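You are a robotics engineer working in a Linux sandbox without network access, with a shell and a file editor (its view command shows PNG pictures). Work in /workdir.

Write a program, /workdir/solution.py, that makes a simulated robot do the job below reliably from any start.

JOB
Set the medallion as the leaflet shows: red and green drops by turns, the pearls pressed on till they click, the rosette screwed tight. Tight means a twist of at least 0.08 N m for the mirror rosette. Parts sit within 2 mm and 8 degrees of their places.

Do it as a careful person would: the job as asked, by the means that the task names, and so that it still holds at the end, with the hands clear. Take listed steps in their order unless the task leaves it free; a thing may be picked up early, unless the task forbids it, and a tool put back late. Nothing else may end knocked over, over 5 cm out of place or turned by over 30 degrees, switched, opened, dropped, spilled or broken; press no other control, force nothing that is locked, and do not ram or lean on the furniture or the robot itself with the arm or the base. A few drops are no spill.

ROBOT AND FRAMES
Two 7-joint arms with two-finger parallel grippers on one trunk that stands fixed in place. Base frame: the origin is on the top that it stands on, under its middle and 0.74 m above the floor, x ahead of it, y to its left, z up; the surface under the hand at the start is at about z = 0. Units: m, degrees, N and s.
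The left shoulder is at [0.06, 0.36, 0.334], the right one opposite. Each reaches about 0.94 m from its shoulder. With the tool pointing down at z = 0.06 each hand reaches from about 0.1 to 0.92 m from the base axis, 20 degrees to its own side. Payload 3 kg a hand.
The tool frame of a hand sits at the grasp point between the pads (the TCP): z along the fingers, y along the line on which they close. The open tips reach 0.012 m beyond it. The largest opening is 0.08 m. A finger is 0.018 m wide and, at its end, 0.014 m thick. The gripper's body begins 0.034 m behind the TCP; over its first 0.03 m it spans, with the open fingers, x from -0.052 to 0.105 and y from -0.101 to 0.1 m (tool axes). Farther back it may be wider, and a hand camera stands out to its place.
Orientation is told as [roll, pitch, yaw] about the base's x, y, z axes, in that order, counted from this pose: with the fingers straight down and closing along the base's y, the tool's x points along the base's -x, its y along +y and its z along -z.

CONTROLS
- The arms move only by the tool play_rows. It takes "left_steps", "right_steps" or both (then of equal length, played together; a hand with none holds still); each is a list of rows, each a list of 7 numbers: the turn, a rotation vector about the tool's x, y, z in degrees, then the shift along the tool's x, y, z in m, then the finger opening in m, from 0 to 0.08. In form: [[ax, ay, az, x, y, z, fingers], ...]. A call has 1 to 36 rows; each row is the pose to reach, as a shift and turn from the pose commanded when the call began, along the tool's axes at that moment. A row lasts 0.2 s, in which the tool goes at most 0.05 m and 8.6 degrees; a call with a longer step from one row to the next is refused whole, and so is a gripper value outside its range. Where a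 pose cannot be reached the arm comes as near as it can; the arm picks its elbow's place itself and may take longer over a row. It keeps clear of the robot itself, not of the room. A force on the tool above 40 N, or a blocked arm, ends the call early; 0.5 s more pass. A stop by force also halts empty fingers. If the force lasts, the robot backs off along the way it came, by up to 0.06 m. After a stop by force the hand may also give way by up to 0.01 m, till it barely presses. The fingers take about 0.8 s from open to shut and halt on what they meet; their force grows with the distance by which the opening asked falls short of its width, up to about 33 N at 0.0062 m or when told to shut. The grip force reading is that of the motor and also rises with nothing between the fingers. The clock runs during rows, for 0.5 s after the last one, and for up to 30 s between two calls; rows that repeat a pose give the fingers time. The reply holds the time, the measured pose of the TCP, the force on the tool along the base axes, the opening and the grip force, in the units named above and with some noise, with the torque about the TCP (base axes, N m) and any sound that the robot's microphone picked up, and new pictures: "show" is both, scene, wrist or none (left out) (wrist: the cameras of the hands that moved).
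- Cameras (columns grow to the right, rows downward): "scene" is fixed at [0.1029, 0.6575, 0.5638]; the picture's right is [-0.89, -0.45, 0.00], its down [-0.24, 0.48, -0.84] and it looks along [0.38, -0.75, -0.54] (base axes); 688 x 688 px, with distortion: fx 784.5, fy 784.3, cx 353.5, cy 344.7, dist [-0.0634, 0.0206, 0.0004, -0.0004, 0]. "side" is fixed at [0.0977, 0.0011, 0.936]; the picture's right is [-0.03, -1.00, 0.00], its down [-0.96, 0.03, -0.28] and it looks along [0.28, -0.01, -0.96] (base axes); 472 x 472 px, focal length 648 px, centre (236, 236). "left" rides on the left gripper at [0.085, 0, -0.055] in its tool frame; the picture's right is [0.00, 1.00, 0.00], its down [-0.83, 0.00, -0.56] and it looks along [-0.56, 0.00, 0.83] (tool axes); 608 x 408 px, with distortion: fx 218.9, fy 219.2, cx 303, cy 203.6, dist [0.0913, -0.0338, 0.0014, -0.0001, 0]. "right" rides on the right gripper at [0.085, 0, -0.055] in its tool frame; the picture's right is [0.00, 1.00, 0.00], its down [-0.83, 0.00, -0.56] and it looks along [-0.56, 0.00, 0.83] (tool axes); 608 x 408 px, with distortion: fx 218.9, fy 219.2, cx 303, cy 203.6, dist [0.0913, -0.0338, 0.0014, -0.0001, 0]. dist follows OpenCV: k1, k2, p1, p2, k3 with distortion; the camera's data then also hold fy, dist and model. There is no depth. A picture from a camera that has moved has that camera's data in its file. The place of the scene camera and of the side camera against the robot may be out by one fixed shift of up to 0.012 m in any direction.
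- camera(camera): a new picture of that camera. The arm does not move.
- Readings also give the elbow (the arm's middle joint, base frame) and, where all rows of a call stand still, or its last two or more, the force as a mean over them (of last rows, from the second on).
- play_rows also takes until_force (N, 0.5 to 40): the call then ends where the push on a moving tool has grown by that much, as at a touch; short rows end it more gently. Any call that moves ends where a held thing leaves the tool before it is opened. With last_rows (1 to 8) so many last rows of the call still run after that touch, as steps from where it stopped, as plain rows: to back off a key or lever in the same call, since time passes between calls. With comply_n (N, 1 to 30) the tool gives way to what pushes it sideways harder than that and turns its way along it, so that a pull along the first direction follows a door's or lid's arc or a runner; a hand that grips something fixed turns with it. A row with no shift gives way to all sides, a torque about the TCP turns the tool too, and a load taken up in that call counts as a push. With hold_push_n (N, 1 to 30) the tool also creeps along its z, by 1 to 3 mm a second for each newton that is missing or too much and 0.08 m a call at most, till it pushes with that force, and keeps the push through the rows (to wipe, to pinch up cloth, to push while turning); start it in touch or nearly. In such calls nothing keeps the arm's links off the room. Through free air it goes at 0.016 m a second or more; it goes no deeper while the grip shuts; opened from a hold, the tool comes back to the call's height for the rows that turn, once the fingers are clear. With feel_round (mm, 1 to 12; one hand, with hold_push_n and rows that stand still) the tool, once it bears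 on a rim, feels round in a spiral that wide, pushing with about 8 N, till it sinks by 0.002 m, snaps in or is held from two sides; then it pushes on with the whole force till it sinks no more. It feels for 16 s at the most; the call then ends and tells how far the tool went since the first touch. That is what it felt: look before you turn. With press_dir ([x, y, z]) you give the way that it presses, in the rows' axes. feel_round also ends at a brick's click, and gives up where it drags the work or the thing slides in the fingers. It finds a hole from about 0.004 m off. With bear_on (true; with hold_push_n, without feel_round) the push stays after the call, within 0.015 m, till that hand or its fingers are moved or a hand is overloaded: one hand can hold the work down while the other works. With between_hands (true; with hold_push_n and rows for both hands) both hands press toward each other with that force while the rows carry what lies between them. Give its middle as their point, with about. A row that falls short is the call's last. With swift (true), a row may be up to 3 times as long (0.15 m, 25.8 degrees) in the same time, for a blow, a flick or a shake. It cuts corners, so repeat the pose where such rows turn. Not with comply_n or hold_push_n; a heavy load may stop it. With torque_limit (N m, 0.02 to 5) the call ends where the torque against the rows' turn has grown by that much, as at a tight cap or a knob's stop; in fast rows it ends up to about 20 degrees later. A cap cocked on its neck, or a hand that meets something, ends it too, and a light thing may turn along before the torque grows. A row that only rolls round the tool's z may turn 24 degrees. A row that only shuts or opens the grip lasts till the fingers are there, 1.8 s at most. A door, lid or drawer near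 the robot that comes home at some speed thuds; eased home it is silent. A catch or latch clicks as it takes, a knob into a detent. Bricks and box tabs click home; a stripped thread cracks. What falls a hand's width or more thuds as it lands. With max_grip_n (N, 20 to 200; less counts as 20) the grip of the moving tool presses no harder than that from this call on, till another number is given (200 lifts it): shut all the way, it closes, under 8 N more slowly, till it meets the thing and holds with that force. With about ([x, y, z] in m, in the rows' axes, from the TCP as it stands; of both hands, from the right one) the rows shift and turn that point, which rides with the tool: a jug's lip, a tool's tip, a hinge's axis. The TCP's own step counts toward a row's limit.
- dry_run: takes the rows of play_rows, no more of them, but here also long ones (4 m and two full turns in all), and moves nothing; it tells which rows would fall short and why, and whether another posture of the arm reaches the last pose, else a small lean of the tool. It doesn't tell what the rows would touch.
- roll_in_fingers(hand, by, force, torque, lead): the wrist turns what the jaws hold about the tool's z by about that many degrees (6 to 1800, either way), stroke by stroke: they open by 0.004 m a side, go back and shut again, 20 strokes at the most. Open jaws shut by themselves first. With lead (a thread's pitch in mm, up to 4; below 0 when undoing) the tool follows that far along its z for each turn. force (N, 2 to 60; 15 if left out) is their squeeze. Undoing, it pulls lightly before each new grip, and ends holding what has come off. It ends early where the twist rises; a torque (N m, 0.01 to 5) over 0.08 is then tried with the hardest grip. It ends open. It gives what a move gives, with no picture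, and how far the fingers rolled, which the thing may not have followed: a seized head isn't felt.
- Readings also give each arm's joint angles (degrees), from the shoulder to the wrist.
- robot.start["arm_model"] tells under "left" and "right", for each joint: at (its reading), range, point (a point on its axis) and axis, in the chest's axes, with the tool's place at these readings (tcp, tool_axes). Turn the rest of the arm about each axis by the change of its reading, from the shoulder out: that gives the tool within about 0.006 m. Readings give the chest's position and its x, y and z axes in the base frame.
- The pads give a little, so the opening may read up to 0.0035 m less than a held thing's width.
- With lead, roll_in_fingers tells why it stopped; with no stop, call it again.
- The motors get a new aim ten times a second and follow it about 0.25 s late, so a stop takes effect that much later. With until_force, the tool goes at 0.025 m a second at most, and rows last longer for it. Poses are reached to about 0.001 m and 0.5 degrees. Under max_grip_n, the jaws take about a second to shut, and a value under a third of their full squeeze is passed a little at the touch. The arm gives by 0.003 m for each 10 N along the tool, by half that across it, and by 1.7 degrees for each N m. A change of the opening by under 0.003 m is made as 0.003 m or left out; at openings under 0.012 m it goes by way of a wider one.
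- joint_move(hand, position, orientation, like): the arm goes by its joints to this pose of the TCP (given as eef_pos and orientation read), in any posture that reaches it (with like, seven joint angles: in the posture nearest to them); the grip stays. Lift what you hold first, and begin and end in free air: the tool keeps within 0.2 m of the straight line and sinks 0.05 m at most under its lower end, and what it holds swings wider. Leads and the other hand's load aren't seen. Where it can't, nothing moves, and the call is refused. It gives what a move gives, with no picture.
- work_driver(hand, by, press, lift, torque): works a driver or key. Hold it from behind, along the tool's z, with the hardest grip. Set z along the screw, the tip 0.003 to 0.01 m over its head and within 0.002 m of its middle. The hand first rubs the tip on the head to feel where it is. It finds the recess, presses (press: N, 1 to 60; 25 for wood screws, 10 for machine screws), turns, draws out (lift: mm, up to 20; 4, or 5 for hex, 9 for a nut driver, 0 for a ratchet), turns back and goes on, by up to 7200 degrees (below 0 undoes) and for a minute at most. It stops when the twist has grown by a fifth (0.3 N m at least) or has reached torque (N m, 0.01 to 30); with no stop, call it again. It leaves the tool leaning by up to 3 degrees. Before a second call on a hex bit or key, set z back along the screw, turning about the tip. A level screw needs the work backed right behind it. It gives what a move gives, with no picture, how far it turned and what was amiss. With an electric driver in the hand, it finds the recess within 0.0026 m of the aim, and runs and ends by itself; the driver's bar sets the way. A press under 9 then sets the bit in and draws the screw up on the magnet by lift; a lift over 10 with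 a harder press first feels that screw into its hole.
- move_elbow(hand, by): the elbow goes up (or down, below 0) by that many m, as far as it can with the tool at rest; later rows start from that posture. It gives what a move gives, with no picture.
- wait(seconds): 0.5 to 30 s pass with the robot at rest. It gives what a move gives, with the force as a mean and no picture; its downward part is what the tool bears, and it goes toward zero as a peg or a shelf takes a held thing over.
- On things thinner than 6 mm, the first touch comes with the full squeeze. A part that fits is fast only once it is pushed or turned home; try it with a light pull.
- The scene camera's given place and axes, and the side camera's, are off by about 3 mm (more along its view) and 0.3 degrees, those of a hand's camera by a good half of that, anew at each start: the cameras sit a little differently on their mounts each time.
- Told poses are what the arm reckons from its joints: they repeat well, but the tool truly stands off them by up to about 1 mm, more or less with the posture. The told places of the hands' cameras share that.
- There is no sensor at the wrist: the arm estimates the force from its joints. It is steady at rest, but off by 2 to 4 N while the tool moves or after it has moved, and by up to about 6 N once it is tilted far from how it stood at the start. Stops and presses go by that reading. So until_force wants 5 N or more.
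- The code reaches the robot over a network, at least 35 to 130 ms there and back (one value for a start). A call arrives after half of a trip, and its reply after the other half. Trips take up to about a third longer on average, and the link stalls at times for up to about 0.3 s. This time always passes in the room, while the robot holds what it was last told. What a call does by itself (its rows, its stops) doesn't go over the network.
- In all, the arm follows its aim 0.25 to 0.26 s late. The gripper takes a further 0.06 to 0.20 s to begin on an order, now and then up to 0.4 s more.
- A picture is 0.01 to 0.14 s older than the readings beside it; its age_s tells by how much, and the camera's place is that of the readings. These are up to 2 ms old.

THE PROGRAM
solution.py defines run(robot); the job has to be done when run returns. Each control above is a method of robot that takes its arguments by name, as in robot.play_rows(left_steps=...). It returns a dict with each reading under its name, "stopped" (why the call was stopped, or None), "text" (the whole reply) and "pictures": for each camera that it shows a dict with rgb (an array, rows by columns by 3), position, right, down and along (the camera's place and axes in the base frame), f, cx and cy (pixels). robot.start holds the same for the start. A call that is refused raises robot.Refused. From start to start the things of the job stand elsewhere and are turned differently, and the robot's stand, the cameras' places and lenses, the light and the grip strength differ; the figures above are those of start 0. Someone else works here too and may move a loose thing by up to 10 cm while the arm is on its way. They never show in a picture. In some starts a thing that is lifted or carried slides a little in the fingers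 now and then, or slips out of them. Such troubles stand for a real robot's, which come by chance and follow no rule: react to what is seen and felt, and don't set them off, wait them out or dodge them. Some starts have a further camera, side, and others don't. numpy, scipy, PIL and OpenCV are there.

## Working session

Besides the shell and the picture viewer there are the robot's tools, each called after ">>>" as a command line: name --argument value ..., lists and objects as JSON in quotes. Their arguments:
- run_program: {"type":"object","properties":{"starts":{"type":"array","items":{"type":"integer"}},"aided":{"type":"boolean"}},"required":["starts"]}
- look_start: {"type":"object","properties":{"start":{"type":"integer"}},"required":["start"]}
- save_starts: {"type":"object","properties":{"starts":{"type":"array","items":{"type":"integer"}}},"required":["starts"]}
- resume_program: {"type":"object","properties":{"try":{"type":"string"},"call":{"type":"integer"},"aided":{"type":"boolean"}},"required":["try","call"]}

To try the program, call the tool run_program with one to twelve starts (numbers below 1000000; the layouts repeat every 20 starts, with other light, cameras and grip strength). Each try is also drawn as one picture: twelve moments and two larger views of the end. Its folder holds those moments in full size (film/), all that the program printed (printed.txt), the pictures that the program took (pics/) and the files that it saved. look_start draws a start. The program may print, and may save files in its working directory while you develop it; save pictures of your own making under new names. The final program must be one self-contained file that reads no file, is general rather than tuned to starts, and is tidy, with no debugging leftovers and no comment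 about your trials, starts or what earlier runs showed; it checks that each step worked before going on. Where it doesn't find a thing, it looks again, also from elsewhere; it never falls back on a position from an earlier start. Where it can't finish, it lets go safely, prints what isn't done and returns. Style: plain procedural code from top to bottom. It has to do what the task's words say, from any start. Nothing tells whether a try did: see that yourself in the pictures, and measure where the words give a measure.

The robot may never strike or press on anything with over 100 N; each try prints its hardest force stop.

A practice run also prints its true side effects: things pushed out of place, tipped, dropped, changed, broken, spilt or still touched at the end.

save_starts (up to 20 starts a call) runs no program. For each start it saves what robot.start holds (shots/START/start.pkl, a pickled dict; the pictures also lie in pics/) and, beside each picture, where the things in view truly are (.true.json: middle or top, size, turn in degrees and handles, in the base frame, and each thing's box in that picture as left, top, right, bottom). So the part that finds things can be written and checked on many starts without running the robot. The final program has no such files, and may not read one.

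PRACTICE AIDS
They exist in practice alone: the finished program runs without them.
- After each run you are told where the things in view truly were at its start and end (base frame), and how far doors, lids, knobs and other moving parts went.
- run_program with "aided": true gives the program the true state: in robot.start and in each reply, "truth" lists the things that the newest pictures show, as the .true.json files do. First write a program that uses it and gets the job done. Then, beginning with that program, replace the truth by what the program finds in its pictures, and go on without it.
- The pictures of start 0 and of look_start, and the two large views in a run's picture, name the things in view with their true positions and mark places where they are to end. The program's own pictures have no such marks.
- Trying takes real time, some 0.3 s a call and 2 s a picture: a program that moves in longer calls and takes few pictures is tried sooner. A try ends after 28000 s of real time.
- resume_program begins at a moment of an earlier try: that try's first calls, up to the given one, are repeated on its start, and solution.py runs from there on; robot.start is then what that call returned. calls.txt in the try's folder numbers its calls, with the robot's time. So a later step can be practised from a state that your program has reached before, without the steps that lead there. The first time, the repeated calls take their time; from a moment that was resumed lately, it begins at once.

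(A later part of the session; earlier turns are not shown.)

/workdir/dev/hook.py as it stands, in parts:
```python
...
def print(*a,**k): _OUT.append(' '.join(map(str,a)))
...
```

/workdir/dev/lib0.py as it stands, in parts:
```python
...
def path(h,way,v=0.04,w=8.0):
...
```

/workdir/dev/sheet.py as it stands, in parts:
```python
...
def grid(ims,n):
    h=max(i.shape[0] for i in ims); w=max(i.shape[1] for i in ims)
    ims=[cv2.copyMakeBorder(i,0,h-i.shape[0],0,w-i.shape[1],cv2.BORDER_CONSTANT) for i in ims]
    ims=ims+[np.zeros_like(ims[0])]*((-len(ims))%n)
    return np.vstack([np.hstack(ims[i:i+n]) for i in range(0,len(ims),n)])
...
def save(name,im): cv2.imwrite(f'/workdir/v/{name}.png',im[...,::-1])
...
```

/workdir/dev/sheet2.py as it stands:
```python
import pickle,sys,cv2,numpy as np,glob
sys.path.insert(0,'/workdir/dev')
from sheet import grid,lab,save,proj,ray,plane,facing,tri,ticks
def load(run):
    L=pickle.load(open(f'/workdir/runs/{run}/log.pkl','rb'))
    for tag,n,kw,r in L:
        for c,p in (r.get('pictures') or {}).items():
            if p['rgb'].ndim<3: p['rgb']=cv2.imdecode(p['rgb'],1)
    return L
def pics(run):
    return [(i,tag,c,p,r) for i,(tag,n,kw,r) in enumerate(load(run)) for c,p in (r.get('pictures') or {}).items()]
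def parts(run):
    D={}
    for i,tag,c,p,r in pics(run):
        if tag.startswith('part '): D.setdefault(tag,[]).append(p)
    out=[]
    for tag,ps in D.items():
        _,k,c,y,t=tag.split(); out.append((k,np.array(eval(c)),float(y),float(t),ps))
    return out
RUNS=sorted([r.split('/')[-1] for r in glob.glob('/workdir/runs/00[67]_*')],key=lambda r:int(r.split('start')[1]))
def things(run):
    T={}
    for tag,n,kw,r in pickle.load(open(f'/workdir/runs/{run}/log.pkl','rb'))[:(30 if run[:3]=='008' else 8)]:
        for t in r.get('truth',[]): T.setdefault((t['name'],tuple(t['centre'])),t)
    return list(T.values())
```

```bash
cd /workdir && python - <<'E'
import pickle
L=pickle.load(open('runs/009_start40/log.pkl','rb'))
for i in range(0,6):
    t,n,kw,r=L[i]
    print(i,n,kw,{k:r[k] for k in r if k.startswith('left') })
E
cat runs/009_start40/printed.txt | cut -c1-300 | head; cat start0/pics/000_scene.json | head -40
```

```text
0 start {} {'left_eef_pos': [0.6112, 0.2405, 0.2615], 'left_orientation': [-0.1, 0.1, 0.1], 'left_force': [0.0, 0.0, 0.0], 'left_wrist_torque': [0.0, 0.0, 0.0], 'left_width': 0.0799, 'left_grasp_force': 0.0, 'left_joint angles': [7.7, 7.3, 4.6, 120.2, -0.6, 52.6, 12.7], 'left_elbow': [0.1801, 0.3369, 0.6369]}
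1 play_rows {} {'left_eef_pos': [0.4012, 0.4721, 0.3388], 'left_orientation': [-0.7, 0.6, -0.3], 'left_force': [-0.9, -0.2, -0.2], 'left_wrist_torque': [0.16, -0.19, 0.1], 'left_width': 0.0799, 'left_grasp_force': 0.1, 'left_joint angles': [-6.2, -34.4, -11.2, 149.9, -6.4, 64.9, -12.9], 'left_elbow': [-0.053, 0.364, 0.6408], "left joints allow a turn about the tool's z of": [250.0, -190.0]}
2 play_rows {} {'left_eef_pos': [0.3997, 0.4718, 0.3386], 'left_orientation': [-0.8, 1.1, -0.2], 'left_force': [0.7, -0.4, 0.7], 'left_wrist_torque': [0.17, -0.03, 0.03], 'left_width': 0.0799, 'left_grasp_force': 0.0, 'left_joint angles': [-6.2, -34.3, -11.1, 149.7, -6.3, 65.6, -12.9], 'left_elbow': [-0.052, 0.3642, 0.6409], "left joints allow a turn about the tool's z of": [250.0, -190.0]}
3 joint_move {'hand': 'left', 'position': [0.38, 0.5, 0.35], 'orientation': [0.0, 0.0, 0.0]} {'left_eef_pos': [0.3972, 0.4743, 0.3393], 'left_orientation': [-0.7, 1.3, -0.3], 'left_force': [1.7, -0.8, -1.1], 'left_wrist_torque': [0.14, 0.11, 0.01], 'left_width': 0.0799, 'left_grasp_force': 0.1, 'left_joint angles': [-6.4, -34.6, -11.3, 149.8, -6.7, 65.9, -13.2], 'left_elbow': [-0.0541, 0.3639, 0.6401]}
4 play_rows {'show': 'wrist'} {'left_eef_pos': [0.3973, 0.4743, 0.3393], 'left_orientation': [-0.7, 1.3, -0.3], 'left_force': [1.2, -1.1, -2.3], 'left_wrist_torque': [0.17, 0.06, 0.04], 'left_width': 0.0799, 'left_grasp_force': 0.1, 'left_joint angles': [-6.4, -34.6, -11.3, 149.8, -6.6, 65.9, -13.2], 'left_elbow': [-0.054, 0.3629, 0.6401]}
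5 play_rows {'show': 'wrist'} {'left_eef_pos': [0.3972, 0.4744, 0.3393], 'left_orientation': [-0.7, 1.3, -0.3], 'left_force': [1.6, -0.9, -2.3], 'left_wrist_torque': [0.14, 0.1, 0.01], 'left_width': 0.0799, 'left_grasp_force': 0.1, 'left_joint angles': [-6.4, -34.6, -11.3, 149.8, -6.6, 65.9, -13.2], 'left_elbow': [-0.0541, 0.364, 0.6399]}
solution.py:840: RuntimeWarning: invalid value encountered in scalar divide
  return np.sum((values - common) ** 2 * weight) / np.sum(values ** 2 * weight * (weight.sum(0) > 1))
s_at(part) + (arm_for(part) != S.hand) * 0.5 - 2 * min(part.score, 0.3) / 0.3)
  File "solution.py", line 1439, in <lambda>
    return min(parts, default=None, key=lambda part: failures_at(part) + (arm_for(part) != S.hand) * 0.5 - 2 * min(part.score, 0.3) / 0.3)
                                                                          ~~~~~~~^^^^^^
  File "solution.py", line 1383, in arm_for
    return arms[failures_at(part) % 3 == 2 and trouble(arms[1]) < 3]
           ~~~~^^^^^^^^^^^^^^^^^^^^^^^^^^^^^^^^^^^^^^^^^^^^^^^^^^^^^
TypeError: list indices must be integers or slices, not numpy.bool
{"position": [0.1029, 0.6575, 0.5638], "right": [-0.8948, -0.4464, 0.0], "down": [-0.2407, 0.4826, -0.8421], "along": [0.3759, -0.7536, -0.5393], "f": 784.5, "cx": 353.5, "cy": 344.7, "fy": 784.3, "dist": [-0.0634, 0.0206, 0.0004, -0.0004, 0], "model": "radial", "age_s": 0.072}
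```

View /workdir/runs/009_start40/film.png

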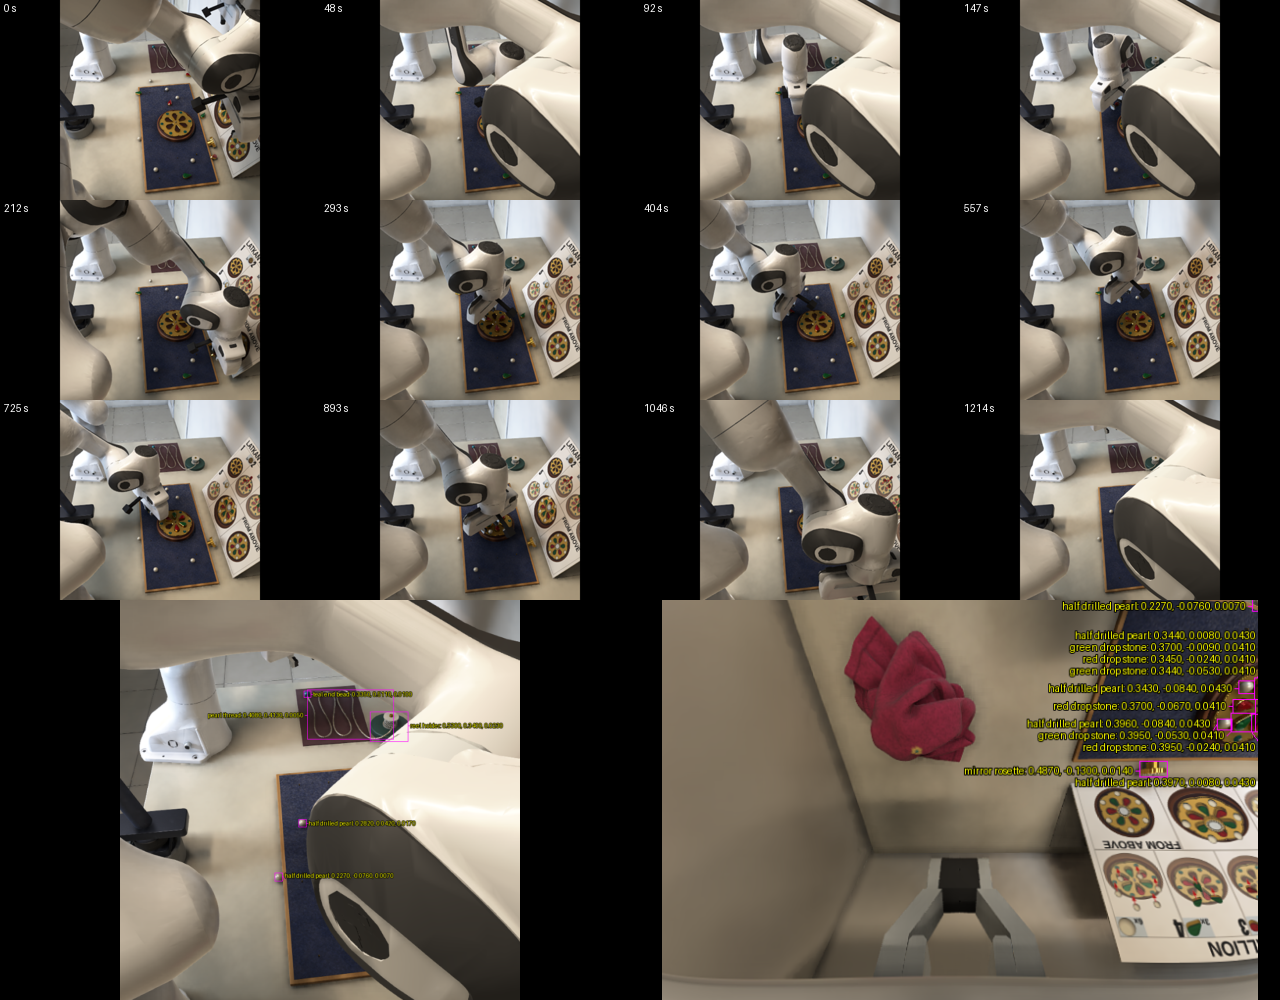

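```bash
cd /workdir && python - <<'E'
import pickle,glob,numpy as np
np.set_printoptions(precision=3,suppress=True,linewidth=200)
for f in sorted(glob.glob('runs/009_*/log.pkl')+glob.glob('runs/008_*/log.pkl')):
    L=pickle.load(open(f,'rb')); r=L[0][3]
    print(f,{c:np.array(p['position']) for c,p in r['pictures'].items() if c in('scene','side')},r['left_eef_pos'],r['right_eef_pos'])
for f in sorted(glob.glob('shots/*/start.pkl'),key=lambda s:int(s.split('/')[1])):
    r=pickle.load(open(f,'rb'))
    print(f,{c:(np.array(p['position']),np.array(p['along'])) for c,p in r['pictures'].items() if c in('scene','side')},r['left_eef_pos'],r['right_eef_pos'])
E
```

```text
runs/008_start20/log.pkl {'scene': array([0.254, 0.627, 0.67 ]), 'side': array([ 0.051, -0.025,  0.925])} [0.5346, 0.1648, 0.2965] [0.3534, -0.2091, 0.342]
runs/008_start21/log.pkl {'scene': array([0.183, 0.777, 0.333]), 'side': array([0.205, 0.036, 0.982])} [0.5223, 0.2587, 0.3195] [0.4789, -0.2088, 0.259]
runs/008_start29/log.pkl {'scene': array([0.4  , 0.473, 0.723]), 'side': array([ 0.029, -0.556,  0.724])} [0.5431, 0.1353, 0.3103] [0.3617, -0.1944, 0.3398]
runs/008_start34/log.pkl {'scene': array([0.12 , 0.042, 0.977]), 'side': array([0.136, 0.931, 0.936])} [0.6007, 0.2702, 0.2685] [0.5598, -0.2535, 0.2808]
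runs/008_start37/log.pkl {'scene': array([ 0.231, -0.618,  0.688]), 'side': array([0.148, 0.198, 0.939])} [0.5021, 0.2743, 0.3203] [0.386, -0.1371, 0.3431]
runs/009_start40/log.pkl {'scene': array([ 0.251, -0.557,  0.723]), 'side': array([0.059, 0.724, 0.312])} [0.6112, 0.2405, 0.2615] [0.4765, -0.2082, 0.2523]
runs/009_start45/log.pkl {'scene': array([ 0.118, -0.581,  0.733]), 'side': array([0.323, 0.04 , 0.953])} [0.5317, 0.1754, 0.2611] [0.4551, -0.1681, 0.2891]
runs/009_start50/log.pkl {'scene': array([ 0.024, -0.558,  0.714]), 'side': array([0.083, 0.045, 0.927])} [0.5431, 0.1336, 0.2705] [0.5165, -0.2619, 0.2938]
runs/009_start59/log.pkl {'scene': array([0.186, 0.676, 0.353]), 'side': array([ 0.369, -0.367,  0.918])} [0.3781, 0.1601, 0.3283] [0.3161, -0.1147, 0.3606]
shots/0/start.pkl {'scene': (array([0.103, 0.657, 0.564]), array([ 0.376, -0.754, -0.539])), 'side': (array([0.098, 0.001, 0.936]), array([ 0.279, -0.007, -0.96 ]))} [0.5502, 0.1621, 0.2693] [0.3665, -0.1857, 0.3343]
shots/1/start.pkl {'scene': (array([0.157, 0.633, 0.61 ]), array([ 0.234, -0.77 , -0.594])), 'side': (array([0.081, 0.05 , 0.941]), array([ 0.273, -0.039, -0.961]))} [0.5293, 0.1924, 0.2849] [0.5212, -0.2623, 0.3194]
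shots/2/start.pkl {'scene': (array([-0.004, -0.572,  0.716]), array([ 0.479,  0.499, -0.722])), 'side': (array([ 0.095, -0.004,  0.942]), array([ 0.25 , -0.052, -0.967]))} [0.3765, 0.1637, 0.3438] [0.5207, -0.2467, 0.3028]
shots/3/start.pkl {'scene': (array([ 0.311, -0.583,  0.742]), array([ 0.018,  0.644, -0.765])), 'side': (array([0.029, 0.036, 0.902]), array([ 0.344, -0.086, -0.935]))} [0.3713, 0.1752, 0.3562] [0.5309, -0.2209, 0.2964]
shots/4/start.pkl {'scene': (array([0.109, 0.59 , 0.557]), array([ 0.287, -0.778, -0.559])), 'side': (array([0.108, 0.034, 0.916]), array([ 0.203, -0.065, -0.977]))} [0.3783, 0.161, 0.343] [0.3841, -0.1459, 0.3432]
shots/5/start.pkl {'scene': (array([-0.092, -0.009,  0.883]), array([ 0.453, -0.063, -0.889])), 'side': (array([0.327, 0.216, 0.997]), array([-0.022, -0.261, -0.965]))} [0.5765, 0.293, 0.2863] [0.3781, -0.1592, 0.3296]
shots/6/start.pkl {'scene': (array([0.128, 0.56 , 0.781]), array([ 0.295, -0.49 , -0.82 ])), 'side': (array([ 0.053, -0.027,  0.924]), array([ 0.324,  0.14 , -0.936]))} [0.4966, 0.3053, 0.3083] [0.5424, -0.1098, 0.2685]
shots/7/start.pkl {'scene': (array([0.244, 0.66 , 0.577]), array([ 0.1  , -0.812, -0.575])), 'side': (array([0.112, 0.057, 0.953]), array([ 0.189, -0.056, -0.98 ]))} [0.523, 0.1997, 0.2616] [0.4997, -0.1882, 0.2848]
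shots/8/start.pkl {'scene': (array([0.133, 0.637, 0.616]), array([ 0.364, -0.725, -0.586])), 'side': (array([0.125, 0.025, 0.962]), array([ 0.219, -0.074, -0.973]))} [0.6186, 0.2433, 0.2772] [0.3715, -0.1761, 0.3485]
shots/9/start.pkl {'scene': (array([0.394, 0.526, 0.67 ]), array([-0.146, -0.701, -0.698])), 'side': (array([0.124, 0.02 , 0.936]), array([ 0.213, -0.082, -0.974]))} [0.5388, 0.1542, 0.2921] [0.3984, -0.2768, 0.3358]
shots/10/start.pkl {'scene': (array([-0.011,  0.794,  0.904]), array([ 0.318, -0.668, -0.673])), 'side': (array([ 0.244, -0.237,  0.977]), array([ 0.067,  0.276, -0.959]))} [0.3927, 0.12, 0.3294] [0.5345, -0.3299, 0.3267]
shots/11/start.pkl {'scene': (array([ 0.095, -0.602,  0.663]), array([ 0.296,  0.68 , -0.671])), 'side': (array([0.089, 0.045, 0.923]), array([ 0.272, -0.087, -0.959]))} [0.5027, 0.2349, 0.2622] [0.3776, -0.1595, 0.3338]
shots/12/start.pkl {'scene': (array([ 0.054, -0.09 ,  0.934]), array([ 0.346,  0.044, -0.937])), 'side': (array([0.198, 0.588, 0.626]), array([ 0.21 , -0.736, -0.643]))} [0.5512, 0.1965, 0.2817] [0.6193, -0.2932, 0.256]
shots/13/start.pkl {'scene': (array([0.228, 0.605, 0.614]), array([ 0.154, -0.771, -0.618])), 'side': (array([ 0.144, -0.04 ,  0.953]), array([ 0.212,  0.   , -0.977]))} [0.5305, 0.169, 0.2656] [0.583, -0.2818, 0.2969]
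shots/14/start.pkl {'scene': (array([0.098, 0.71 , 0.582]), array([ 0.272, -0.771, -0.576])), 'side': (array([0.112, 0.042, 0.937]), array([ 0.241,  0.037, -0.97 ]))} [0.4388, 0.2069, 0.3286] [0.3964, -0.1067, 0.3334]
shots/15/start.pkl {'scene': (array([0.237, 0.871, 0.857]), array([ 0.121, -0.762, -0.636])), 'side': (array([ 0.039, -0.019,  0.917]), array([ 0.395, -0.031, -0.918]))} [0.6176, 0.136, 0.2937] [0.5949, -0.2979, 0.2907]
shots/16/start.pkl {'scene': (array([-0.087, -0.015,  0.888]), array([ 0.51 , -0.102, -0.854])), 'side': (array([0.123, 0.058, 0.919]), array([ 0.201, -0.121, -0.972]))} [0.492, 0.1786, 0.2895] [0.3795, -0.1576, 0.3326]
shots/17/start.pkl {'scene': (array([0.212, 0.591, 0.607]), array([ 0.138, -0.768, -0.626])), 'side': (array([ 0.108, -0.005,  0.916]), array([ 0.258, -0.025, -0.966]))} [0.3629, 0.192, 0.3418] [0.5118, -0.2273, 0.2824]
shots/18/start.pkl {'scene': (array([0.165, 0.588, 0.628]), array([ 0.245, -0.767, -0.593])), 'side': (array([0.108, 0.033, 0.977]), array([ 0.254, -0.107, -0.961]))} [0.5596, 0.1548, 0.2533] [0.5664, -0.3782, 0.3184]
shots/19/start.pkl {'scene': (array([ 0.043, -0.576,  0.736]), array([ 0.33 ,  0.6  , -0.729])), 'side': (array([0.34 , 0.078, 0.958]), array([-0.032, -0.158, -0.987]))} [0.3859, 0.1402, 0.3436] [0.3681, -0.182, 0.3512]
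```

```bash
cd /workdir && python - <<'E'
import sys; sys.path.insert(0,'dev')
import sheet2 as sh, cv2, numpy as np
P=sh.pics('009_start40')
ims=[]
for i,tag,c,p,r in P[:6]:
    print(i,c,p['rgb'].shape)
    ims.append(cv2.resize(p['rgb'],(600,450)))
sh.save('a',sh.grid(ims,3)) if False else cv2.imwrite('v/a.png',cv2.cvtColor(np.vstack([np.hstack(ims[:3]),np.hstack(ims[3:6])]),cv2.COLOR_RGB2BGR))
E
ls runs/009_start40/film | head -20
```

```text
0 scene (688, 688, 3)
0 right (408, 608, 3)
0 left (408, 608, 3)
0 side (472, 472, 3)
4 right (408, 608, 3)
5 right (408, 608, 3)
00_0s.png
01_48s.png
02_92s.png
03_147s.png
04_212s.png
05_293s.png
06_404s.png
07_557s.png
08_725s.png
09_893s.png
10_1046s.png
11_1214s.png
```

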